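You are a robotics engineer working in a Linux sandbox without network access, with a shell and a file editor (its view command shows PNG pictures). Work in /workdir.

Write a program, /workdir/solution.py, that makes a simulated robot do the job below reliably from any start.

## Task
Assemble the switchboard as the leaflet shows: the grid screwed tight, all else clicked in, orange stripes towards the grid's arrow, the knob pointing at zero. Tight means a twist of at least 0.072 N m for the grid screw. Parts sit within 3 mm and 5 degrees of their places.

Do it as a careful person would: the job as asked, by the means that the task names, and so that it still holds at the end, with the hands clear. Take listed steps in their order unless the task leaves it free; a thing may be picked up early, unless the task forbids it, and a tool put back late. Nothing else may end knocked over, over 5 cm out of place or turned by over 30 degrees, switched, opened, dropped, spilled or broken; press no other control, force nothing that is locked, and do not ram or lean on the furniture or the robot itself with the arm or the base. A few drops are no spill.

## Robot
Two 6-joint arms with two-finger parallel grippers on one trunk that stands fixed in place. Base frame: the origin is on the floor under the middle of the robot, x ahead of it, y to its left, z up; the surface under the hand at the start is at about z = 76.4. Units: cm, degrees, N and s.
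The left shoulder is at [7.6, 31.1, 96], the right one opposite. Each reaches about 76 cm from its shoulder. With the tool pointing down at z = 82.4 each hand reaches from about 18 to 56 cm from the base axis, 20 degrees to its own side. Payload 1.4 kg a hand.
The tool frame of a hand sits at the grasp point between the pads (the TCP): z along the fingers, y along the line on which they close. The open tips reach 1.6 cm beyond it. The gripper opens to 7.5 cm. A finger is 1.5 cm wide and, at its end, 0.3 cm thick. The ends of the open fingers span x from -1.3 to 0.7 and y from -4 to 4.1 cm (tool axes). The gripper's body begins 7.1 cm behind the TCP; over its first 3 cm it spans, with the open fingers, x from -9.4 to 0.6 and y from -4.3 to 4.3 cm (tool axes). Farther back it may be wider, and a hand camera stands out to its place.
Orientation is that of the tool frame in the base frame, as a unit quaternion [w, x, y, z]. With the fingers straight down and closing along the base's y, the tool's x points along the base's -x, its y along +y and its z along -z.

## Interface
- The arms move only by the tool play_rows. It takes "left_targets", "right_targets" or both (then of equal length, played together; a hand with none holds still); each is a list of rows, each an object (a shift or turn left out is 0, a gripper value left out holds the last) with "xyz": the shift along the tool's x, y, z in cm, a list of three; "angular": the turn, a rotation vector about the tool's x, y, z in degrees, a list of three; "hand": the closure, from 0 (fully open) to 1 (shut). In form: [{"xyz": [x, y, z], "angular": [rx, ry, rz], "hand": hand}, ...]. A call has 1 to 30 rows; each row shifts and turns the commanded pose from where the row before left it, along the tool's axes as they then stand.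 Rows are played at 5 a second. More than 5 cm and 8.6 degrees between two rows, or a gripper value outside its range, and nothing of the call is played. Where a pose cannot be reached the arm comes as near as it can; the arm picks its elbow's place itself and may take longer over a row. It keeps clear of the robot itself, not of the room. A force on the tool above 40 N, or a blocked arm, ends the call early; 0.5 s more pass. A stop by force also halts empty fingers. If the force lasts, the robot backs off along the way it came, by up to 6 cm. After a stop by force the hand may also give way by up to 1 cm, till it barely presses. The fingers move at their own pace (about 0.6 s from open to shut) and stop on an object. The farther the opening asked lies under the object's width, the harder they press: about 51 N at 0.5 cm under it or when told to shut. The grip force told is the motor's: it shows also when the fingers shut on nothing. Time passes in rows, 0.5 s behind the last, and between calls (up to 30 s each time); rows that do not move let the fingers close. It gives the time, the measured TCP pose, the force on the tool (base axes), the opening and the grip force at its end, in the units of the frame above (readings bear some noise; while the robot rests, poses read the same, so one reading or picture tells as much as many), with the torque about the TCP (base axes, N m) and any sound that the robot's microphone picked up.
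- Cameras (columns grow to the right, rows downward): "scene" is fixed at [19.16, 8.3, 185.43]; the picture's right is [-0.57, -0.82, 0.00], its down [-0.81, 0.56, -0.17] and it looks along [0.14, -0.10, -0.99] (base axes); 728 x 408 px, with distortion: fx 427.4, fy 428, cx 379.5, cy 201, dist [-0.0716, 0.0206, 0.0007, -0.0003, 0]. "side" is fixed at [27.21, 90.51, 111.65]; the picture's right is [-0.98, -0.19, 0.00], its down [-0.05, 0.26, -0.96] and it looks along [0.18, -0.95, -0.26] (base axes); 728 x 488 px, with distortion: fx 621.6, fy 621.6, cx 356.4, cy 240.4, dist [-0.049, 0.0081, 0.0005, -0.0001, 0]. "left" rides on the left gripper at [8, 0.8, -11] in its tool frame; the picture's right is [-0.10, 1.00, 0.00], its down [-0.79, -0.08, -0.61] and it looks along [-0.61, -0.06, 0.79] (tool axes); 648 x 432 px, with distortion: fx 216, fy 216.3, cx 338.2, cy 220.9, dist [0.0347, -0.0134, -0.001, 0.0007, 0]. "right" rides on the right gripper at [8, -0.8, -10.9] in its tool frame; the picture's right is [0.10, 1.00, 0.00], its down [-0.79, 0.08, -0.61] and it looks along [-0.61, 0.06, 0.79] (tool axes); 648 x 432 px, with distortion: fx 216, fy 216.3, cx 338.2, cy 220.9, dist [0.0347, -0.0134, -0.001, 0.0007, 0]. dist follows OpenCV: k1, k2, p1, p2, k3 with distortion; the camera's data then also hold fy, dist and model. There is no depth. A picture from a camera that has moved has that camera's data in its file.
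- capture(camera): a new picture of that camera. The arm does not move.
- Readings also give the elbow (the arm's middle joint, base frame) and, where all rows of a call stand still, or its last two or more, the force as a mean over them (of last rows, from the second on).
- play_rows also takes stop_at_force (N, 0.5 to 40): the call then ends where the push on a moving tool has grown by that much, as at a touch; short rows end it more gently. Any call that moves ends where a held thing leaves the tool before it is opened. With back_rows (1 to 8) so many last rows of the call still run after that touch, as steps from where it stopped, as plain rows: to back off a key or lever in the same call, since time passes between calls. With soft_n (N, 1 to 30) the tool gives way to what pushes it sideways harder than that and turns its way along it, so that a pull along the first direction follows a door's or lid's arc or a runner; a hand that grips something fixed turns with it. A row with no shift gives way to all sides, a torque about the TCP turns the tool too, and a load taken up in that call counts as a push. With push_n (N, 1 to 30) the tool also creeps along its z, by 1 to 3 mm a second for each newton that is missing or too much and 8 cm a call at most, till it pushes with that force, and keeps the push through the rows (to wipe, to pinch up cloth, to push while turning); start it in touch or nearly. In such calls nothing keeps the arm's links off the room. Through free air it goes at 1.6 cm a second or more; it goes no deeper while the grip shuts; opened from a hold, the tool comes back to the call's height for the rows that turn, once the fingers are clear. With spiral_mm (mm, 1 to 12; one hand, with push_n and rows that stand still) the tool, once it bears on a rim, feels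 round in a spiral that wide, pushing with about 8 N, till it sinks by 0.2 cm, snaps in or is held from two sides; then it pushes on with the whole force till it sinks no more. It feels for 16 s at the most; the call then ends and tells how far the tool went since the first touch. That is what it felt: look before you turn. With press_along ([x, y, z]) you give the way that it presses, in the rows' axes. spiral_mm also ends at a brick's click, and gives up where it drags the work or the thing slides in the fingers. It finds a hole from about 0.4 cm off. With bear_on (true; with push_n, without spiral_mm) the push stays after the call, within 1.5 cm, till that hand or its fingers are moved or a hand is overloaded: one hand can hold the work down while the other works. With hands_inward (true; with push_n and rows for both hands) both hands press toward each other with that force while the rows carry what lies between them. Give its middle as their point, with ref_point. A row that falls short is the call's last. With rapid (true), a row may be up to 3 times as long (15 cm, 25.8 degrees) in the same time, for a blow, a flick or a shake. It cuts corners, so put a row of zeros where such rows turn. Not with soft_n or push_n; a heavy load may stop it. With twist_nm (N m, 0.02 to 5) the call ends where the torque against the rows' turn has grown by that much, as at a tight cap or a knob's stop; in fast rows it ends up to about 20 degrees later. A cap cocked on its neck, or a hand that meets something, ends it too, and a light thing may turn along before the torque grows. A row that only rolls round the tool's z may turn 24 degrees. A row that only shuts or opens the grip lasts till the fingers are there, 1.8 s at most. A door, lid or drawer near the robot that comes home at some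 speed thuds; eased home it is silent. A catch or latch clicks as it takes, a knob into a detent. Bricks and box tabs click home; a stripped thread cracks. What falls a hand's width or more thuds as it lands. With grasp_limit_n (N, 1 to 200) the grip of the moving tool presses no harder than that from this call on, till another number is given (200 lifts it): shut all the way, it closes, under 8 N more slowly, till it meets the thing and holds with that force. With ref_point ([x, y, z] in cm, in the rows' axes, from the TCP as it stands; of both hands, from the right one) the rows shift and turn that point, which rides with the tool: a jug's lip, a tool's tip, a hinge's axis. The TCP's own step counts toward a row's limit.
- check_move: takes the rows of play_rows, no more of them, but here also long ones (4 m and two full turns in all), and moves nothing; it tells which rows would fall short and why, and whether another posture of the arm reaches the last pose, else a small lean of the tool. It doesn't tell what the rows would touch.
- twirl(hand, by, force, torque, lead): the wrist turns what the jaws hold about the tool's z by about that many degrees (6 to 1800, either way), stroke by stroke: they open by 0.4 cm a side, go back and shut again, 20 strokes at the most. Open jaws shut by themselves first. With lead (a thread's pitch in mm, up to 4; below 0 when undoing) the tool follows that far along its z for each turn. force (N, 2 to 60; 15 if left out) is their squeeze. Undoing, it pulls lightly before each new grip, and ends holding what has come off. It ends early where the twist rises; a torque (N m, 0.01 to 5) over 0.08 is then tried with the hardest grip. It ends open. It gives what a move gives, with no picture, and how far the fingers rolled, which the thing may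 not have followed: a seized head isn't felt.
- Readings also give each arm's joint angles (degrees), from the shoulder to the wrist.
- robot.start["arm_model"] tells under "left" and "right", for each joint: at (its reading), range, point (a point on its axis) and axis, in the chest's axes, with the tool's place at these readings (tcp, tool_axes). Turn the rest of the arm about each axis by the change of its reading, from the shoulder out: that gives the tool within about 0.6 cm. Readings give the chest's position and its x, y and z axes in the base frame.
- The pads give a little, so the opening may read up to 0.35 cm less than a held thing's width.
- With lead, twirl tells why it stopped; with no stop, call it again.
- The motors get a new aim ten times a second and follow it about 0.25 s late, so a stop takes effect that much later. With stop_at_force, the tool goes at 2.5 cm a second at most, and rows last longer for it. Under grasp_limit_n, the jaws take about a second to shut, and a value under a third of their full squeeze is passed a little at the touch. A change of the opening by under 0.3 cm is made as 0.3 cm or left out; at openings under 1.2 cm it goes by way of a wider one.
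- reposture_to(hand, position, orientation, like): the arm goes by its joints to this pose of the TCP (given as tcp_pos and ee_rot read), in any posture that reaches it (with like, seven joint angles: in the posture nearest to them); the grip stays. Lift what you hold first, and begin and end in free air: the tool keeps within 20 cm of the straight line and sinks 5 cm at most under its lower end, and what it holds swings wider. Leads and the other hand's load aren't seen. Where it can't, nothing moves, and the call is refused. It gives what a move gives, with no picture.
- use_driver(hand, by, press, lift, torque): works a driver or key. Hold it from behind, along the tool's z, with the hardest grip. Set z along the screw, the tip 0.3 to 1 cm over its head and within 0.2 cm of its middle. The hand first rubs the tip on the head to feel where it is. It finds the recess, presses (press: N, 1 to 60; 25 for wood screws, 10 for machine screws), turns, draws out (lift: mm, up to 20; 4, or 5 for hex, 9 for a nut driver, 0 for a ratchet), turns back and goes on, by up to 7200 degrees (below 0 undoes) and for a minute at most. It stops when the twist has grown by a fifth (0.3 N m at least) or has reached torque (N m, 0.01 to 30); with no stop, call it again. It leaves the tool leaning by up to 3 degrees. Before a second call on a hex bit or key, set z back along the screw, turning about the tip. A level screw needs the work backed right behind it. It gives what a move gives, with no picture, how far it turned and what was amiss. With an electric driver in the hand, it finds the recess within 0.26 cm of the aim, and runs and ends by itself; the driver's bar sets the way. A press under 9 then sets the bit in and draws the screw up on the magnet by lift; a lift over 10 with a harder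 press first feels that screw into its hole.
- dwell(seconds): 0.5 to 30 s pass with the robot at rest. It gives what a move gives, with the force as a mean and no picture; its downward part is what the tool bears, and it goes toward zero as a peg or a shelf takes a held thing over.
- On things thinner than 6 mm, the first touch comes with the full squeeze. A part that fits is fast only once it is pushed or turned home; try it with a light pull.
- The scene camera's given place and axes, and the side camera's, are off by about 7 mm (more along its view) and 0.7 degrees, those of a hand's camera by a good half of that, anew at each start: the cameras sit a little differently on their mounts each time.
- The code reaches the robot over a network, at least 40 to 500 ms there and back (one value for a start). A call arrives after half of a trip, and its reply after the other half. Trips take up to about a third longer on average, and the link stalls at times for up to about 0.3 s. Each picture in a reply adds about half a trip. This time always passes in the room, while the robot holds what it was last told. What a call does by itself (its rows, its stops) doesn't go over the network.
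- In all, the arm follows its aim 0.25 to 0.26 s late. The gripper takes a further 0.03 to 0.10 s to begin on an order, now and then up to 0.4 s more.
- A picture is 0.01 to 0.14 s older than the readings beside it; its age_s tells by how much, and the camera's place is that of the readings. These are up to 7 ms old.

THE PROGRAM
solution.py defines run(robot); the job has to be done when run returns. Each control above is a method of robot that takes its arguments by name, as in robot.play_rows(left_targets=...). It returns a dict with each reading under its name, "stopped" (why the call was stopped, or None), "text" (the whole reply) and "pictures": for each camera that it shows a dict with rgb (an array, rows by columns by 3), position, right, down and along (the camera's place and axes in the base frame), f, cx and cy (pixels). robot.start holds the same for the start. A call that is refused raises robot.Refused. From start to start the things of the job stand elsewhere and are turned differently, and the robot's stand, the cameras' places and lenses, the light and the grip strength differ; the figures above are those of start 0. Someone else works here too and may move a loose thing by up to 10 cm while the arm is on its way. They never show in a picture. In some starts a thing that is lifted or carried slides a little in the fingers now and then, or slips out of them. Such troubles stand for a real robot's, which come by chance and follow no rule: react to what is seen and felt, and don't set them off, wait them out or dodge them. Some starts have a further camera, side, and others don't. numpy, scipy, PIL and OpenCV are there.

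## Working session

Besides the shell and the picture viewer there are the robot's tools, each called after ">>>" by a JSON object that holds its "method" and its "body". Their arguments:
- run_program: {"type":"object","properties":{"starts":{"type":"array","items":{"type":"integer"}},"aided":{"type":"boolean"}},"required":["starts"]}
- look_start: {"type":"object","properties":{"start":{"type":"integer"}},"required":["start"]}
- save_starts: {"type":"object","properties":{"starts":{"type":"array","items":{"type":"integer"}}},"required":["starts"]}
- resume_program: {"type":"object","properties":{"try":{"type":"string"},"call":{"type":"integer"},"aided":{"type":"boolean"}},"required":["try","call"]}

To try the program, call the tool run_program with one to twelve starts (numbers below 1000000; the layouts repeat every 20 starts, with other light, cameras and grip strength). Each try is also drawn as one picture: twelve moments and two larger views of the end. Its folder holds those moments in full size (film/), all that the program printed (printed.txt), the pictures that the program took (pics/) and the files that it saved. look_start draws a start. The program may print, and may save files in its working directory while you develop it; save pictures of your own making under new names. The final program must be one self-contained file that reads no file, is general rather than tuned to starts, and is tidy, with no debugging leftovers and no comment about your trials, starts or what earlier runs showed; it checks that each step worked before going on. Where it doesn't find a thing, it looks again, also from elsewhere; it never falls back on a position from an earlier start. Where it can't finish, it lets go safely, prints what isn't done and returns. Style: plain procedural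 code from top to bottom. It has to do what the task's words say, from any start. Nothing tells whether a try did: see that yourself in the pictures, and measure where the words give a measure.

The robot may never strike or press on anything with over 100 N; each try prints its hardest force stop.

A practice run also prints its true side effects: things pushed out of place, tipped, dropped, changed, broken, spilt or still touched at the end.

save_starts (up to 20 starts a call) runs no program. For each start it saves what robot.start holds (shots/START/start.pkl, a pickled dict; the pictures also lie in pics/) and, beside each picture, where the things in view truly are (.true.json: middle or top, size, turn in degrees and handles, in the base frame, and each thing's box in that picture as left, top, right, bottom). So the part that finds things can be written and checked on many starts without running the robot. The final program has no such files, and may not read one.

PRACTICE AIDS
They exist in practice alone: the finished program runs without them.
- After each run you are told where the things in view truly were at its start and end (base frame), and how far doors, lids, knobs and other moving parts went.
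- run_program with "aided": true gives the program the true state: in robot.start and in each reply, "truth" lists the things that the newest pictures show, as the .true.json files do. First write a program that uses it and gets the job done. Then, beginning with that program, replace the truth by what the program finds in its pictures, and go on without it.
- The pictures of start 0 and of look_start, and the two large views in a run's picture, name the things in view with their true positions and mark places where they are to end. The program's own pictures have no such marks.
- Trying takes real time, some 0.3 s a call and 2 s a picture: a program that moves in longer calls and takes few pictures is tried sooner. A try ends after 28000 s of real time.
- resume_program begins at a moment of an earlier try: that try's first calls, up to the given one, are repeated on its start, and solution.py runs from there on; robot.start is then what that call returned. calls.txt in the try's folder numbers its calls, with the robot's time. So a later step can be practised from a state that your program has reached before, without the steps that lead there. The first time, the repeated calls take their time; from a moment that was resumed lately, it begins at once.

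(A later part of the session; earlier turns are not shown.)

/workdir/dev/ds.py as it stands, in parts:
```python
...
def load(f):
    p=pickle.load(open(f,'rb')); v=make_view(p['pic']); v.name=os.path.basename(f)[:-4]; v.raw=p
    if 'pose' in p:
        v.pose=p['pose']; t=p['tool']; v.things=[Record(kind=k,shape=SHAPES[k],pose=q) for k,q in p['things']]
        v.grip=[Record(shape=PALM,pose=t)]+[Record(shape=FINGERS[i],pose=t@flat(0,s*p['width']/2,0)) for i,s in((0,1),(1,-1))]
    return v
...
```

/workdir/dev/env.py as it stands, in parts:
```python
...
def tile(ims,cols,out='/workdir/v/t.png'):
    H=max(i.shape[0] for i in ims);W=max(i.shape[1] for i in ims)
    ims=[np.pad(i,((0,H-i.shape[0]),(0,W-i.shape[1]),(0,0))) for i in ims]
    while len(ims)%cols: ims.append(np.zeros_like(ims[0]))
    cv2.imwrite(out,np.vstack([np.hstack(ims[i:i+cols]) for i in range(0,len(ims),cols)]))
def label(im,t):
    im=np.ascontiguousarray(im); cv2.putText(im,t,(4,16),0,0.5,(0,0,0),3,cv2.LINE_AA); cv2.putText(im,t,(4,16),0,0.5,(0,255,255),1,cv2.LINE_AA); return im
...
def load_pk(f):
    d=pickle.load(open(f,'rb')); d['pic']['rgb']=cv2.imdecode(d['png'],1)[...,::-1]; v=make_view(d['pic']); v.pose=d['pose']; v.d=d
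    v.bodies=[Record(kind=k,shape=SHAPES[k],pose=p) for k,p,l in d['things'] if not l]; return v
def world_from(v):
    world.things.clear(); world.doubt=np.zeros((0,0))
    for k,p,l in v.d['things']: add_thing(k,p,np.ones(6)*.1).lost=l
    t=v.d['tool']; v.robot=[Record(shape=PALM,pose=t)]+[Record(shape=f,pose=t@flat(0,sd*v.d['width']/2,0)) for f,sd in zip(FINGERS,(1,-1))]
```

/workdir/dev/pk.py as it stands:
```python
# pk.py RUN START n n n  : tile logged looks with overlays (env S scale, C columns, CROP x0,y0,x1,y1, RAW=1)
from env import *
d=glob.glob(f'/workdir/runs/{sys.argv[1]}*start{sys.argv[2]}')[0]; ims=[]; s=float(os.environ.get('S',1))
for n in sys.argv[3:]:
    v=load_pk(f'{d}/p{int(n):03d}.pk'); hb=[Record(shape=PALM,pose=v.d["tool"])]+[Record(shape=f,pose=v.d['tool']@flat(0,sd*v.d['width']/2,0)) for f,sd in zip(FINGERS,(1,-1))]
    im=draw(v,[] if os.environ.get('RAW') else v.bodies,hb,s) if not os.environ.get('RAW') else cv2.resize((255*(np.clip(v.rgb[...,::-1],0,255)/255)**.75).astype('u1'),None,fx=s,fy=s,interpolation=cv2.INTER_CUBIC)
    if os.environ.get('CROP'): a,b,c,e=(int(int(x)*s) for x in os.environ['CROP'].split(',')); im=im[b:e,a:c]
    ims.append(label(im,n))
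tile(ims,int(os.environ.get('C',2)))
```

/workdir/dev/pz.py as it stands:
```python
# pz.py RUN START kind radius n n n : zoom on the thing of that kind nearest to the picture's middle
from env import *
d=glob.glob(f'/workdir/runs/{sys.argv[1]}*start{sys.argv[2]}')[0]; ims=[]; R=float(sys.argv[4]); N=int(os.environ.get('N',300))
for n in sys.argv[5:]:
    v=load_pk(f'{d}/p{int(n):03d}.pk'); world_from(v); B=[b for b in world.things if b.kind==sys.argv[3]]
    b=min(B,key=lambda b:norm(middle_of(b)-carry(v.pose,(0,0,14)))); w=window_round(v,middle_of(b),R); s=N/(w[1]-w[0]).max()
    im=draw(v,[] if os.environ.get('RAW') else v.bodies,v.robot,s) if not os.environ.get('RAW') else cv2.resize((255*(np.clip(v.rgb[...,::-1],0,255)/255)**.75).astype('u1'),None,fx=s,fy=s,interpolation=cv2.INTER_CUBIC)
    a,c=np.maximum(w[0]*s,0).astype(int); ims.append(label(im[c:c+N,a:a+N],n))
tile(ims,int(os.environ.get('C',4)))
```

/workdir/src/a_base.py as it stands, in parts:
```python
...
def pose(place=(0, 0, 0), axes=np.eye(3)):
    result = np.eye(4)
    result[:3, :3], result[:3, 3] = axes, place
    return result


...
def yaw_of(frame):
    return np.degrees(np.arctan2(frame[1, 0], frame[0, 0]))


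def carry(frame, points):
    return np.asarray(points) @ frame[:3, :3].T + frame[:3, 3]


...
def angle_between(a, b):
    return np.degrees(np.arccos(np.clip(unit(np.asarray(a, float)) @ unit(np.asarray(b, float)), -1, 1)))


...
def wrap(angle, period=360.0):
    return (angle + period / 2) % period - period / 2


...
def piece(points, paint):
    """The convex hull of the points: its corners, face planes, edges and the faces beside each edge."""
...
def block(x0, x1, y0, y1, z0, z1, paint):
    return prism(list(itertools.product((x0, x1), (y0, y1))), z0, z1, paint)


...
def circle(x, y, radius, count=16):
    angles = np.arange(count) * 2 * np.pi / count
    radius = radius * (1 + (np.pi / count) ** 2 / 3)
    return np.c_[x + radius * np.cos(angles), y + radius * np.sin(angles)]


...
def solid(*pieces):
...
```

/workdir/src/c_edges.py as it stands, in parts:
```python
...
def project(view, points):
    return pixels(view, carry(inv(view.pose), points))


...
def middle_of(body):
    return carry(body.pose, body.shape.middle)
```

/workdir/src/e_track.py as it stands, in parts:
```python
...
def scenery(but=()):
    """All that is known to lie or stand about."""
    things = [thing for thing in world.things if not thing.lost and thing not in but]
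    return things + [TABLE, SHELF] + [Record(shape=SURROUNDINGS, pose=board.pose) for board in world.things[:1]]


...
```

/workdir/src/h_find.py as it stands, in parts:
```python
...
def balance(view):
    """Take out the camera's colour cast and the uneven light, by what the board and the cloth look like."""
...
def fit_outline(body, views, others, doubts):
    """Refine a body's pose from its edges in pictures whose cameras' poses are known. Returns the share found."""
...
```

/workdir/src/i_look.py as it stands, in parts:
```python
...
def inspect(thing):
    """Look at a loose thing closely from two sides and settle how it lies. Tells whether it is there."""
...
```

```bash
cd /workdir && ./lg 031 | grep -v -e 'shut' -e '\. p.*fuse$'
```

```text
c884 FIT regulator
c888 . p188 r gri:36/0.3 MISSED grid
c888 inspect True regulator[38.2, -24.9, 79.2] yaw 176 tilt 2 TRUE d[0.36 -0.2 0.13] yaw -5 tilt 0
c888 plan right HOME cost 0.8 tilt 5 hold 6 w4.6 open 6.2 pad [0.1 1.08] away [0. 0. 3.5]
c900 take True w 4.52 g 51.3 slip [-0.02 0.01 -0.1 -0.02 -0.27 0.61] TRUE d[-0.24 -0. 0.15] yaw -5 tilt 0
c907 . p193 r gri:94/0.3 reg:101/0.6 MISSED grid
c911 . p194 r gri:94/0.2 reg:103/0.6 MISSED grid
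c915 . p195 r gri:116/0.3 reg:115/0.5 MISSED grid
c919 . p196 r gri:109/0.2 reg:114/0.6 MISSED grid
c919 line_up True off [-0. 0.08 1.9 -0.07 -0.03 -0.1] TRUE d[-0.05 -0.04 0.11] yaw 180 tilt 0
c921 press 4 False F [-0. -0. 1.] h 0.12
c928 press 8 False F [0. 1. 5.] z 84.20
c929 press 19 True F [-0. 4. 17.] z 83.92
c930 press 4 False F [-1. -0. 6.] z 84.11
c931 click_in True TRUE d[0.04 -0.06 0.11] yaw -179 tilt 0
c931 put_home True off [0. 0. 0. 0. 0. 0.] TRUE d[0.04 -0.06 0.11] yaw -179 tilt 0
c931 FIT regulator -> True cpu 14
c931 FIT knob
c935 inspect True knob[39.0, -18.5, 78.2] yaw 75 tilt 1 TRUE d[0.08 -0.03 0.08] yaw 77 tilt 0
c935 plan right HOME cost 0.6 tilt 13 hold 12 w2.7 open 4.3 pad [0.1 1.08] away [0. 0. 3.5]
c946 take True w 2.58 g 51.2 slip [-0.12 -0. -0.07 -0.36 0.74 0.4] TRUE d[0.04 -0.05 0.11] yaw 75 tilt 0
c965 line_up True off [-0.2 -0.09 1.16 -0.21 0.11 -0.23] TRUE d[0.06 0.01 0.05] yaw 4 tilt 1
c967 press 4 False F [1. -1. 4.] h 0.75
c968 said: the right tool went since the first touch: [0.05, 0.07, -0.6] | stopped in row 6 (right hand): it sank and bears again, or is held from two sides
c968 press 8 spiral_mm False F [1. -2. 7.] h 0.31
c974 press 8 False F [1. -2. 7.] z 85.88
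c975 press 19 False F [2. -5. 17.] z 85.66
c976 press 30 False F [2. -6. 26.] z 85.12
c985 press 4 False F [1. -2. 14.] z 85.70
c986 click_in True TRUE d[-0.07 -0.04 0.01] yaw 4 tilt 0
c986 put_home True off [0. -0. 0. -0. 0. -0.] TRUE d[-0.07 -0.04 0.01] yaw 4 tilt 0
c986 FIT knob -> True cpu 27
c986 FIT plate
c988 afresh box [-0.47 1.66 -0.03 0.02 0.01 -1.19] 359/0.88
c988 . p207 r reg:49/0.4
c990 inspect True plate[52.7, -22.9, 78.8] yaw 0 tilt 0 TRUE d[-0.1 0.02 0.] yaw 0 tilt 0
c990 plan right HOME cost 1.5 tilt 12 hold 12 w1.4 open 3.0 pad [0.15 1.35] away [0. 0. 3.5]
c1002 take True w 1.5 g 50.4 slip [-0.22 0.07 -0.05 0.18 -0.05 -0.27] TRUE d[-0.17 0.03 -0.03] yaw 0 tilt 0
c1009 line_up True off [0.02 -0.03 2.35 0.17 0.03 -0.17] TRUE d[-0. 0.02 0.01] yaw 0 tilt 0
c1011 press 4 False F [0. 0. 0.] h 0.61
c1018 press 8 False F [1. 1. 6.] z 85.12
c1019 press 19 False F [-1. -1. 16.] z 84.83
c1020 press 30 True F [-2. -2. 27.] z 84.25
c1021 press 4 False F [-2. -2. 12.] z 84.97
c1022 click_in True TRUE d[-0.08 -0.02 0.16] yaw 0 tilt 0
c1022 put_home True off [0. 0. 0. 0. -0. 0.] TRUE d[-0.08 -0.02 0.16] yaw 0 tilt 0
c1022 FIT plate -> True cpu 36
c1022 END cpu 36 pics 213
```

```bash
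cd /workdir && ./fn turned_right convincing evidence best_poses support covered_by && cd dev && RAW=1 S=1 C=2 python pk.py 031 3 187 188
```

```text
def turned_right(offer, evidences, others):
    """Of the poses that share the offer's outline, the one that its markings speak for."""
    views, variants = [each.view for each in evidences], []
    fit_outline(offer, views, others, pose_doubts(offer))
    frames = [offer.pose] + [nudged(offer.pose, np.r_[0, 0, 0, 180 * offer.pose[:3, 0]], middle_of(offer))] * (offer.kind == "knob")
    for frame, yaw in itertools.product(frames, (0, *VARIANTS.get(offer.kind, ()))):
        variant = Record(kind=offer.kind, shape=offer.shape, pose=frame @ flat(0, 0, 0, yaw))
        if offer.kind in ("socket", "regulator"):
            fit_outline(variant, views, others, pose_doubts(offer))
        variant.total, variant.covered = exact_support(variant, evidences)
        variants.append(variant)
    best = max(variants, key=lambda variant: variant.total + 4 * variant.pose[2, 2] * np.sqrt(offer.covered) * (offer.kind == "knob"))
    best.share = fit_outline(best, views, others, pose_doubts(offer))
    return best

def convincing(offer):
    return offer.share > (0.2 if offer.kind == "driver" else 0.35) and offer.total > 0.25 * offer.covered + 3 * np.sqrt(offer.covered) + 5

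def evidence(view, bodies, window=None, stride=1):
    """For each tone and pixel: how much better the tone explains the pixel than the bodies known to be there."""
    size = np.array(view.rgb.shape[1::-1])
    low, high = (np.zeros(2, int), size) if window is None else np.clip(np.rint(window).astype(int), 0, size)
    columns, rows = (np.arange(min(a, c - 2), max(b, min(a, c - 2) + 2), stride) for a, b, c in zip(low, high, size))
    rays = sight_lines(view, spots_of(rows, columns))
    depth, which, paint, normal = cast(view.robot + bodies, view.pose[:3, 3], rays)
    rgb = cv2.GaussianBlur(view.rgb, (0, 0), 0.5 * stride)[np.ix_(rows, columns)] + 6
    light, red, green = np.moveaxis(np.log(rgb) @ TO_TONE.T.astype(np.float32), -1, 0)
    grain = (1.2 * np.exp(-light)) ** 2
    tones, (hue, brighter, darker) = TONES.T[:, :, None, None], TONE_LEEWAYS.T[:, :, None, None]
    step = light - tones[0]
    likeness = np.exp(-0.5 * ((step / np.where(step > 0, brighter, darker)) ** 2
                              + ((red - tones[1]) ** 2 + 0.6 * (green - tones[2]) ** 2) / (hue ** 2 + grain)))
    known, expected = tone_of(paint, normal).reshape(light.shape), np.zeros_like(light)
    near = np.ones((1 + 2 * (2 // stride),) * 2, np.uint8)
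    for tone in np.unique(known):
        alike = likeness[tone]
        if tone == 2 * PAINT["cloth"]:
            alike = np.maximum(alike, 0.6 * likeness[2 * PAINT["leaf"]])
        expected = np.maximum(expected, alike * cv2.dilate(np.uint8(known == tone), near))
    border = cv2.morphologyEx(np.uint8(known // 2), cv2.MORPH_GRADIENT, np.ones((3, 3), np.uint8)) > 0
    gains = np.log((likeness + 0.08) / (np.maximum(expected, 0.15 * border) + 0.08))
    ground, cloth, dark = (cv2.erode(np.uint8(np.isin(known // 2, [PAINT[name] for name in names])), near) > 0
                           for names in (("wood", "cloth", "gold"), ("cloth",), ("black", "brass", "hole")))
    grey = np.clip((0.052 - red + 0.31 * green) / 0.022, -2, 2) - cloth * np.clip((green - 0.1) / 0.02, 0, 4)
    spot = cv2.morphologyEx(cv2.morphologyEx(light, cv2.MORPH_CLOSE, near), cv2.MORPH_TOPHAT, np.ones((21, 21), np.uint8))
    shine = np.clip(np.minimum((spot - 0.27) / 0.08, grey + 1.5), -2, 2)
    gains[2 * PAINT["steel"]:][:2] = np.select([ground, dark], [grey, shine], 0.5 * gains[2 * PAINT["steel"]])
    blind = np.isin(paint, (PAINT["other"], PAINT["paper"])) | (which < len(view.robot))
    gains[:, cv2.dilate(np.uint8(blind.reshape(light.shape)), near) > 0] = 0
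    return Record(view=view, low=np.array([columns[0], rows[0]]), stride=stride, gains=gains,
                  depth=depth.reshape(light.shape).astype(np.float32), rays=rays.reshape(light.shape + (3,)))

def best_poses(body, seed, evidences, height_at):
    """The best supported pose near the seed, and the upright one too if it is not far behind."""
    tilt = 0.3 if body.shape.radius > 6 else 6
    doubts = np.array([min(0.15 * body.shape.radius, 0.9)] * 2 + [0.1, tilt, tilt, 7])
    found = [polish(body, frame, evidences, height_at, doubts, 4, 64, 0.35)
             for frame in rough_poses(body, seed, evidences, height_at)]
    best = max(found, key=lambda each: each.total)
    kept = [best] + found[:1] * int(best.pose[2, 2] < 0.9 and found[0].total > 0.7 * best.total)
    return [polish(body, each.pose, evidences, height_at, 0.5 * doubts) for each in kept if each.total > 0]

def support(shape, frames, evidences, share=1.0):
    """For each pose of the solid: the evidence summed over the pixels that it would cover, and how many they are."""
    skin = skin_of(shape)
    some = slice(int(len(skin.point) * share))
    total, covered = np.zeros(len(frames)), np.zeros(len(frames))
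    tone = 2 * skin.paint[some] + (frames[:, 2, :3].astype(np.float32) @ skin.normal[some].T < 0.55)
    for each in evidences:
        to_camera = (inv(each.view.pose) @ frames).astype(np.float32)
        local = np.swapaxes(to_camera[:, :3, :3] @ skin.point[some].T + to_camera[:, :3, 3:], 1, 2)
        eye = -np.einsum("nij,ni->nj", to_camera[:, :3, :3], to_camera[:, :3, 3])
        facing = np.maximum(eye @ skin.normal[some].T - (skin.normal * skin.point).sum(1)[some], 0)
        depth = np.maximum(local[..., 2], 2)
        column, row = np.moveaxis(np.rint((pixels(each.view, local) - each.low) / each.stride).astype(int), -1, 0)
        height, width = each.depth.shape
        inside = (column >= 0) & (column < width) & (row >= 0) & (row < height) & (depth > 2)
        at = np.where(inside, row * width + column, 0)
        shows = skin.shows[((eye - shape.middle) @ DIRECTIONS.T).argmax(1), some]
        area = (inside & shows & (depth < each.depth.ravel()[at] + 0.4)) * facing * skin.area[some] / depth ** 3
        area *= each.view.focal.prod() / share
        total += (area * each.gains.ravel()[tone * (height * width) + at]).sum(1)
        covered += area.sum(1)
    return total, covered

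def covered_by(body, each):
    """The pixels of an evidence that the body would cover, with its depth and tone at each."""
    rays, eye = each.rays.reshape(-1, 3), each.view.pose[:3, 3]
    near = np.flatnonzero(norm(np.cross(unit(rays), middle_of(body) - eye), axis=1) < body.shape.radius)
    depth, _, paint, normal = cast([body], eye, rays[near])
    met = depth < each.depth.ravel()[near] + 0.4
    return near[met], depth[met], tone_of(paint, normal)[met]
```

View /workdir/v/t.png

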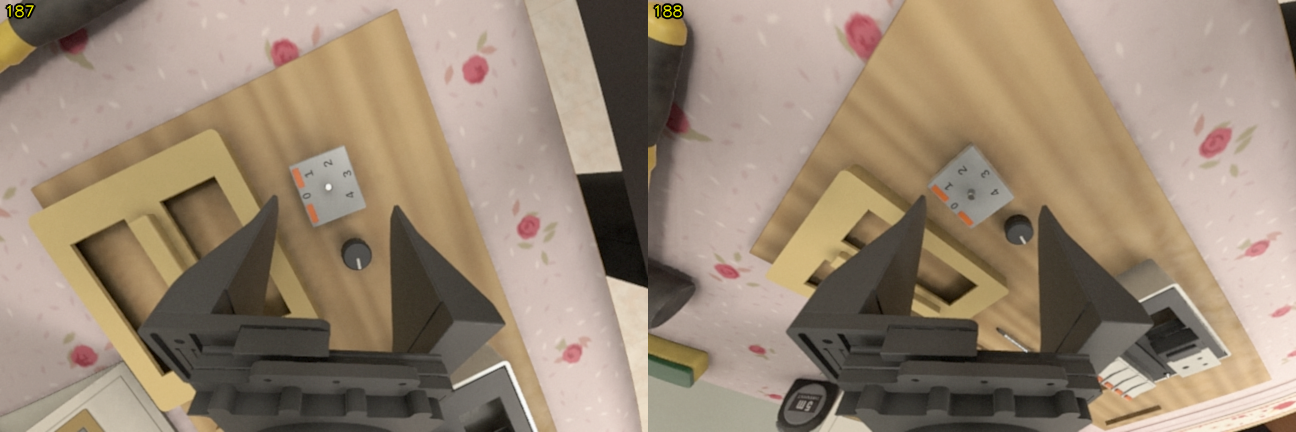

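```bash
cd /workdir && ./fn exact_support fit_outline && grep -n "^VARIANTS" -A2 src/h_find.py && grep -n "def world_from" -A14 dev/env.py && grep -n "def load_pk" -A8 dev/env.py
cat > dev/t40.py <<'E'
# t40.py RUN START kind n n : replay inspect on logged pictures
from env import *
import env
d=glob.glob(f'/workdir/runs/{sys.argv[1]}*start{sys.argv[2]}')[0]; kind=sys.argv[3]
views=[world_from(f'{d}/p{int(n):03d}.pk') for n in sys.argv[4:]]
thing=[t for t in world.things if t.kind==kind and t.host is None][0]; print(middle_of(thing),yaw_of(thing.pose))
for v in views: balance(v)
old=env.exact_support
def es(v,e):
    r=old(v,e); print(' variant',v.kind,middle_of(v).round(2),round(yaw_of(v.pose)),np.round(r)); return r
env.exact_support=es
it=iter(views); env.look_at=lambda *a,**k:next(it)
print(env.inspect(thing),middle_of(thing),yaw_of(thing.pose))
E
```

```text
def exact_support(body, evidences):
    """Like support, but pixel by pixel, so that small markings tell."""
    total, covered = 0.0, 0
    for each in evidences:
        at, _, tone = covered_by(body, each)
        total += each.gains.reshape(len(TONES), -1)[tone, at].sum() * each.stride ** 2
        covered += len(at) * each.stride ** 2
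    return total, covered

def fit_outline(body, views, others, doubts):
    """Refine a body's pose from its edges in pictures whose cameras' poses are known. Returns the share found."""
    start, pivot, root, state = body.pose, middle_of(body), np.diag(doubts), np.zeros(6)
    marks = [(view, edge_points(view, [body], view.robot + others, 4)) for view in views]
    marks, found = [(view, each) for view, each in marks if len(each.body)], []
    for reach in (4, 3, 2) if marks else ():
        measured = []
        for view, each in marks:
            local, spots, across = place_marks(view, [body], each)
            measured.append(edge_responses(view, spots, across, each.step, reach)
                            + (mark_slopes(view, local, across, pivot) @ root,))
        state, _, found = best_move(*map(np.concatenate, zip(*measured)), state, reach / 3)
        body.pose = nudged(start, root @ state, pivot)
    return np.sum(found) / (len(found) + 3)

278:VARIANTS = dict(grid=(180,), rocker=(180,), socket=(90, 180, 270), regulator=(90, 180, 270), knob=range(8, 360, 8))
279-
280-
48:def world_from(v):
49-    world.things.clear(); world.doubt=np.zeros((0,0))
50-    for k,p,l in v.d['things']: add_thing(k,p,np.ones(6)*.1).lost=l
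51-    t=v.d['tool']; v.robot=[Record(shape=PALM,pose=t)]+[Record(shape=f,pose=t@flat(0,sd*v.d['width']/2,0)) for f,sd in zip(FINGERS,(1,-1))]
45:def load_pk(f):
46-    d=pickle.load(open(f,'rb')); d['pic']['rgb']=cv2.imdecode(d['png'],1)[...,::-1]; v=make_view(d['pic']); v.pose=d['pose']; v.d=d
47-    v.bodies=[Record(kind=k,shape=SHAPES[k],pose=p) for k,p,l in d['things'] if not l]; return v
48-def world_from(v):
49-    world.things.clear(); world.doubt=np.zeros((0,0))
50-    for k,p,l in v.d['things']: add_thing(k,p,np.ones(6)*.1).lost=l
51-    t=v.d['tool']; v.robot=[Record(shape=PALM,pose=t)]+[Record(shape=f,pose=t@flat(0,sd*v.d['width']/2,0)) for f,sd in zip(FINGERS,(1,-1))]
```

```bash
cd /workdir/dev && sed -i "s/^views=.*/views=[load_pk(f'{d}\/p{int(n):03d}.pk') for n in sys.argv[4:]]; [world_from(v) for v in views[::-1]]/" t40.py && sed -i 's/^thing=.*/thing=[t for t in world.things if t.kind==kind][int(os.environ.get("I",0))]; print(middle_of(thing),yaw_of(thing.pose))/' t40.py && python t40.py 031 3 regulator 187 188; cd .. && ./fn balance rough_poses pose_doubts; grep -n "^TONE\|^TO_TONE" -A1 src/h_find.py
```

```text
[ 38.81904891 -24.9852651   79.32760769] -4.611826616304541
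 variant regulator [ 38.23 -24.9   79.21] 176 [11937.  7966.]
 variant regulator [ 37.96 -24.67  79.3 ] -95 [7834. 7985.]
 variant regulator [ 38.2  -24.89  79.2 ] -5 [10524.  7939.]
 variant regulator [ 37.94 -25.11  79.27] 86 [8289. 8097.]
True [ 38.22536755 -24.9000392   79.19967941] 175.72843479652045
def balance(view):
    """Take out the camera's colour cast and the uneven light, by what the board and the cloth look like."""
    rows, columns = (np.arange(4, size, 9) for size in view.rgb.shape[:2])
    paint = cast(view.robot + scenery(), view.pose[:3, 3], sight_lines(view, spots_of(rows, columns)))[2]
    off = (np.log(view.rgb[np.ix_(rows, columns)].reshape(-1, 3) + 6) - COLOURS[paint]) @ TO_TONE.T
    grounds = [some for some in (paint == PAINT["wood"], paint == PAINT["cloth"]) if some.sum() > 40]
    if not grounds:
        return
    usual = np.mean([np.median(off[some], axis=0) for some in grounds], axis=0)
    plain = np.any(grounds, axis=0) & (np.abs(off - usual) < (0.8, 0.08, 0.1)).all(1)
    sums = cv2.GaussianBlur(np.c_[plain * (off - usual)[:, 0], plain].reshape(len(rows), -1, 2), (0, 0), 4.5)
    light = cv2.resize(sums[..., 0] / (sums[..., 1] + 0.02), view.rgb.shape[1::-1])[..., None]
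    view.rgb = np.maximum((view.rgb + 6) * np.exp(-light - inv(TO_TONE) @ usual) - 6, 0).astype(np.float32)

def rough_poses(body, seed, evidences, height_at):
    """Of many resting poses round the seed: the best upright one, and the best few with another rest or yaw."""
    shape, rests = body.shape, np.array(RESTS[body.kind])
    steps = shape.radius * (np.linspace(-0.45, 0.45, 4) if shape.radius < 6 else np.linspace(-0.7, 0.7, 12))
    rest, yaw, x, y = lattice(range(len(rests)), range(0, 360, 15), steps, steps).T
    axes, skin = turns(2, yaw) @ rests[rest.astype(int)], skin_of(shape)
    bulk = np.average(skin.point, axis=0, weights=skin.area) - shape.middle
    frames = laid_down(shape, seed[:2] + np.c_[x, y] - (axes @ bulk)[:, :2], axes, height_at)
    total, best = support(shape, frames, evidences, 0.2)[0], []
    for allowed in (rest == 0, True, True, True)[:2 + len(rests) // 2]:
        at = np.where(allowed, total, -np.inf).argmax()
        best.append(frames[at])
        total[(rest == rest[at]) & ((np.abs(wrap(yaw - yaw[at])) < 50) | (body.kind == "knob"))] = -np.inf
    return best

def pose_doubts(body):
    tilt = 0.3 if body.shape.radius > 6 else 7 if body.kind == "screw" else 3
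    return np.array([0.2, 0.2, 0.08, tilt, tilt, max(tilt, 12 / body.shape.radius)])

6:TO_TONE = np.array([[1 / 3, 1 / 3, 1 / 3], [1, -1, 0], [0, 1, -1]])
7:TONES = (COLOURS @ TO_TONE.T)[:, None] + [(0, 0, 0), (-0.42, 0.07, 0.08)]
8:TONE_LEEWAYS = np.hypot(LEEWAYS[:, None], [(0, 0, 0), (0.045, 0.2, 0.25)])
9:TONES[PAINT["steel"]], TONE_LEEWAYS[PAINT["steel"]] = TONES[PAINT["steel"], 0] + (0, 0.02, 0.02), LEEWAYS[PAINT["steel"]]
10:TONES, TONE_LEEWAYS = TONES.reshape(-1, 3).astype(np.float32), TONE_LEEWAYS.reshape(-1, 3).astype(np.float32)
11-
```

```bash
cd /workdir && V=1 ./lg 031 | grep -A14 "FIT knob$" | grep '\. p' ; cd dev && python pz.py 031 3 knob 2.2 198 199 200 201 202 203 205 206; cd ..; sed -n '/^def fit_things/,$p' src/e_track.py | head -48; ./fn edge_points polish
```

```text
c933 . p197 r 
c935 . p198 r 
c938 . p199 r 
c940 . p200 r 
c946 . p201 r kno:112/0.8
c948 . p202 r kno:86/0.7
c953 . p203 r kno:89/0.8
c957 . p204 r kno:91/0.8
c961 . p205 r kno:89/0.8
c965 . p206 r kno:91/0.8
def fit_things(view, bodies):
    """Update the filter from the bodies' edges in a hand's picture.

    Returns for each body how many edge points should show, and which share of them was found."""
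    memory, root = remember(), root_of(world.doubt)
    others, state, spread = hand_bodies(view.hand) + scenery(bodies), np.zeros(len(root)), None
    shown = np.zeros(len(bodies), int)
    for stage in range(5):
        view.pose = tool_of(view.hand) @ mount_of(view.hand)
        others[:3] = hand_bodies(view.hand)
        if stage < 2 and spread is not None and spread < 4:
            continue
        if stage < 4:
            marks = edge_points(view, bodies, others, 9 if stage < 2 else 5)
        if len(marks.body) < 5:
            restore(memory)
            return shown, shown * 0.0
        if spread is None:
            spread = 2.5 * np.percentile(norm(measure_marks(view, bodies, marks, 1)[3] @ root, axis=1), 75)
        reach = int(np.clip(spread if stage == 0 else spread / 3, 5, 36)) if stage < 2 else (4, 2, 2)[stage - 2]
        strength, peak, exact, slopes = measure_marks(view, bodies, marks, reach)
        if stage < 2 and spread >= 4:
            narrow = (1, 0.4)[stage]
            state = state + narrow * best_draw(strength, peak, narrow * slopes @ root)
        elif stage >= 2:
            state, normal, found = best_move(strength, peak, exact, slopes @ root, state, (1.5, 0.8, 0.5)[stage - 2])
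        restore(memory, root @ state)
    world.doubt = root @ np.linalg.solve(normal, root.T)
    view.pose = tool_of(view.hand) @ mount_of(view.hand)
    shown = np.bincount(marks.body, minlength=len(bodies))
    return shown, np.bincount(marks.body, found, len(bodies)) / np.maximum(shown, 1)


# ---------------------------------------------------------------- where a hand's camera sits, from its view of the fingers

def finger_marks(view, width):
    """Points on the outlines of both fingers, and the picture's direction out of the finger at each."""
    parts = [(a + (b - a) * share, b - a) for a, b in zip(FINGER_OUTLINE[:-1], FINGER_OUTLINE[1:])
             for share in np.linspace(0, 1, int(2.5 * norm(b - a)) + 4)[1:-1]]
    points, ways = np.transpose(parts, (1, 0, 2))
    sides = np.repeat([1, -1], len(points))[:, None]
    mirror = np.where([False, True, False], sides, 1)
    points, ways = np.tile(points + (0, width / 2, 0), (2, 1)) * mirror, np.tile(ways, (2, 1)) * mirror
    spots = project(view, points)
    along = unit(project(view, points + 0.02 * unit(ways)) - spots)
    return carry(inv(view.pose), points), spots, np.c_[along[:, 1], -along[:, 0]] * sides


def edge_points(view, bodies, others, spacing):
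    """Points along those edges of the bodies that should show, with the colour step expected across each."""
    eye, found = view.pose[:3, 3], []
    for index, body in enumerate(bodies):
        shape, to_camera = body.shape, inv(view.pose) @ body.pose
        facing = np.einsum("eij,ej->ei", shape.beside, carry(inv(body.pose), eye) - shape.edges[:, 0]) > 0
        crease = (shape.beside[:, 0] * shape.beside[:, 1]).sum(1) < 0.75
        edges = shape.edges[(facing[:, 0] != facing[:, 1]) | (facing.all(1) & crease)]
        ends = carry(to_camera, edges)
        shown = in_picture(view, ends).any(1) & (ends[..., 2] > 2).all(1)
        if not shown.any():
            continue
        edges, ends = edges[shown], ends[shown]
        length = norm(np.diff(pixels(view, ends), axis=1)[:, 0], axis=1) + 1e-6
        total = np.cumsum(length)
        step = min(spacing, max(1.5, total[-1] / 150))
        stops = np.arange(step / 2, total[-1], step)
        at = np.searchsorted(total, stops)
        way = edges[at, 1] - edges[at, 0]
        found.append(np.c_[np.full(len(at), index), edges[at, 1] - way * ((total[at] - stops) / length[at])[:, None],
                           unit(way)])
    found = np.vstack(found + [np.zeros((0, 7))])
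    marks = Record(body=found[:, 0].astype(int), point=found[:, 1:4], way=found[:, 4:])
    local, _, across = place_marks(view, bodies, marks)
    offsets = np.array([-2.2, -0.5, 0.5, 2.2])[:, None, None] * np.c_[across / view.focal, np.zeros(len(local))]
    rays = (local / local[:, 2:] + offsets).reshape(-1, 3) @ view.pose[:3, :3].T
    depth, which, paint, normal = cast(bodies + others, eye, rays)
    depth, which, paint = depth.reshape(4, -1), which.reshape(4, -1), paint.reshape(4, -1)
    colour = COLOURS[paint] + np.log(np.interp(normal[:, 2], (-1, 0, 1), (0.35, 0.62, 1))).reshape(4, -1, 1)
    steps = stress_hue(np.diff(colour, axis=0))
    steps[:, (paint[1:3] == PAINT["steel"]).all(0)] = 0
    size = norm(steps, axis=2)
    slack = 0.1 + local[:, 2] * 3 / view.focal[0]
    own = ((which[1:3] == marks.body) & (np.abs(depth[1:3] - local[:, 2]) < slack)).any(0)
    good = (own & (depth[1:3].min(0) > local[:, 2] - slack) & in_picture(view, local) & (size[1] > 0.22)
            & (np.maximum(size[0], size[2]) < 0.7 * size[1]) & (paint != PAINT["other"]).all(0))
    shiny = (paint[1:3] == PAINT["steel"]).any(0) & np.isin(paint[1:3], (PAINT["wood"], PAINT["cloth"])).any(0)
    steps[1, shiny] -= steps[1, shiny].mean(1, keepdims=True)
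    return Record(body=marks.body[good], point=marks.point[good], way=marks.way[good], step=steps[1][good])

def polish(body, frame, evidences, height_at, doubts, rounds=6, count=120, share=0.5):
    """Move a resting pose till it has the most support. Returns it, its support and the pixels covered."""
    shape, random = body.shape, np.random.default_rng(0)
    mean, spread, middle = np.zeros(6), np.diag(doubts), carry(frame, shape.middle)
    for _ in range(rounds):
        twists = mean + np.vstack([np.zeros(6), random.normal(size=(count, 6)) @ spread.T])
        axes = Rotation.from_rotvec(np.radians(twists[:, 3:])).as_matrix() @ frame[:3, :3]
        frames = laid_down(shape, middle + twists[:, :3], axes, height_at)
        frames[:, 2, 3] += twists[:, 2]
        total, covered = support(shape, frames, evidences, share)
        tilt = np.abs(axes[:, 2] @ np.array(RESTS[body.kind])[:, 2].T).max(1)
        order = np.argsort(covered.mean() * (twists[:, 2] ** 2 + 1.5 * (1 - tilt)) - total)
        best = twists[order[:count // 8]]
        mean, spread = best.mean(0), root_of(0.8 * np.cov(best.T) + 0.25 * spread @ spread.T)
    total, covered = support(shape, frames[order[:1]], evidences)
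    return Record(kind=body.kind, shape=shape, pose=frames[order[0]], total=total[0], covered=covered[0])
```

View /workdir/v/t.png

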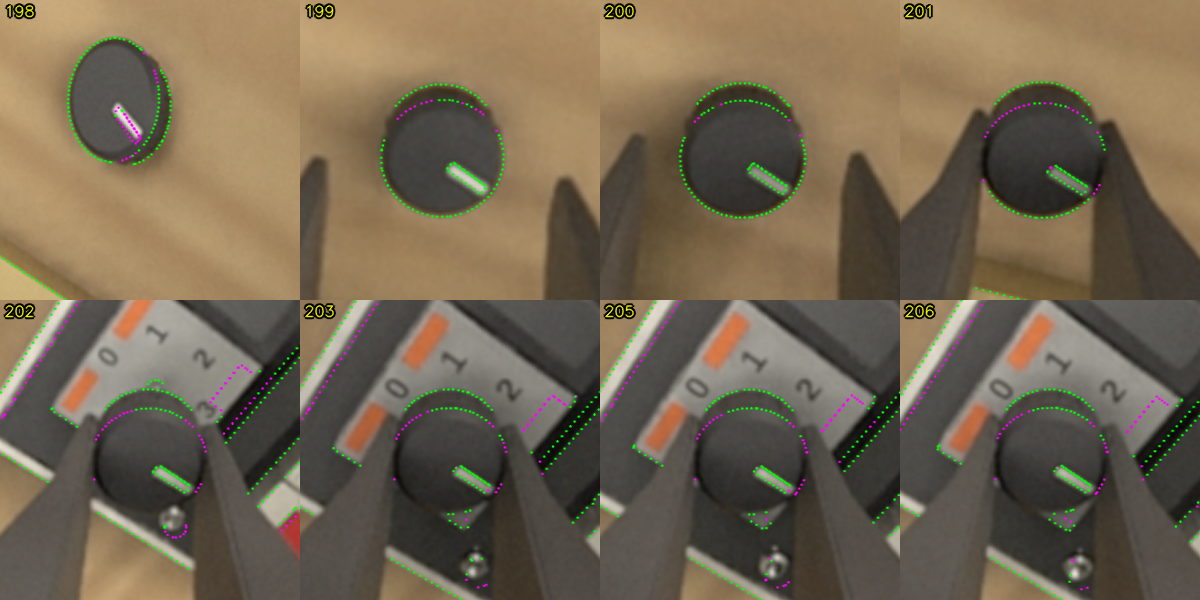

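```bash
cd /workdir/dev && cat > t41.py <<'E'
from env import *
ims=[]
for run,n in (('031',188),('031',193),('031',197),('031',199),('031',201),('031',203),('031',207),('031',208),('031',209),('031',212)):
    v=load_pk(glob.glob(f'../runs/{run}*/p{n:03d}.pk')[0]); k=[b for b in v.bodies if b.kind=='knob'][0]
    c=project(v,middle_of(k)); d=norm(middle_of(k)-v.pose[:3,3]); r=1.9*216/max(carry(inv(v.pose),middle_of(k))[2],1)
    if not(0<c[0]<648 and 0<c[1]<432) or r>100: continue
    s=120/r; M=np.array([[s,0,120-s*c[0]],[0,s,120-s*c[1]]]); im=cv2.warpAffine((255*(np.clip(v.rgb[...,::-1],0,255)/255)**.55).astype('u1'),M,(240,240),flags=cv2.INTER_CUBIC)
    ims.append(label(im,'%d %.0f'%(n,angle_between(v.pose[:3,3]-middle_of(k),k.pose[:3,2]))))
tile(ims,5)
E
python t41.py; python - <<'E'
import json,glob
for t in json.load(open(glob.glob('/workdir/shots/3/pics/*scene.true.json')[0])):
    if 'knob' in t['name'] or 'regul' in t['name']: print(t)
E
```

```text
Traceback (most recent call last):
  File "<stdin>", line 3, in <module>
TypeError: string indices must be integers, not 'str'
```

View /workdir/v/t.png

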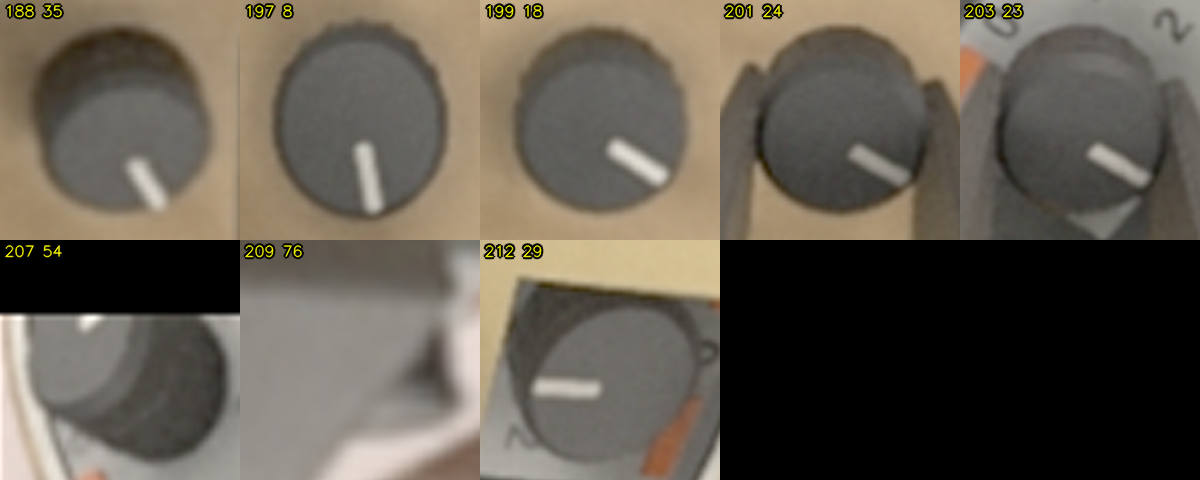

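```bash
cd /workdir/dev && cat > t42.py <<'E'
from env import *
import env
def shape(z,zb,rt,k0,k1,kw): return solid(piece([(x,y,h) for r,h in((1.35,0),(1.35,zb),(rt,z)) for x,y in circle(0,0,r,24)],'black'),block(k0,k1,-kw,kw,z,z+.01,'white'))
V=[load_pk(glob.glob(f'../runs/031*/p{n:03d}.pk')[0]) for n in (187,188,197,198,199,200,201,202,204,206,212)]
for par in [(1.4,1.39,1.34,.2,1.16,.11),(1.52,1.35,1.2,.2,1.16,.11),(1.6,1.38,1.18,.2,1.16,.11),(1.6,1.3,1.18,.18,1.14,.1),(1.66,1.38,1.18,.2,1.16,.11)]:
    r=[];sh=[]
    for v in V:
        world_from(v); k=[t for t in world.things if t.kind=='knob'][0]; b=Record(kind='knob',shape=shape(*par),pose=k.pose)
        for _ in range(2): s=fit_outline(b,[v],scenery([k]),np.array([.15,.15,.05,.3,.3,8]))
        T={x['name']:x for x in v.d['truth']}; B=T.get('surface box')
        e=wrap(yaw_of(b.pose)-yaw_of(world.things[1].pose)-(T['regulator knob']['yaw']-(B['yaw'] if B else -89))) if 'regulator knob' in T else np.nan
        r.append(e); sh.append(s)
    print(par,np.round(r,1),np.round(np.mean(sh),2))
E
python t42.py
```

```text
(1.4, 1.39, 1.34, 0.2, 1.16, 0.11) [ 0.8 -2.  -0.5 -2.7 -3.9 -4.6 -4.  -4.4 -4.9 -4.2  7.1] 0.77
(1.52, 1.35, 1.2, 0.2, 1.16, 0.11) [ 0.2 -0.6 -0.2 -1.3 -1.1 -0.9 -0.1 -1.  -1.6 -1.   1.3] 0.92
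(1.6, 1.38, 1.18, 0.2, 1.16, 0.11) [-0.5  0.3 -0.2 -0.7  0.1  0.4  1.4  0.6 -0.1  0.7 -0.1] 0.91
(1.6, 1.3, 1.18, 0.18, 1.14, 0.1) [-1.  -6.1  0.3  0.1  1.8  2.2  3.4  0.8  0.6  1.4 -1.1] 0.93
(1.66, 1.38, 1.18, 0.2, 1.16, 0.11) [-0.5  0.7 -0.1 -0.1  1.2  1.8  3.3  1.9  1.5  2.3 -1.4] 0.92
```

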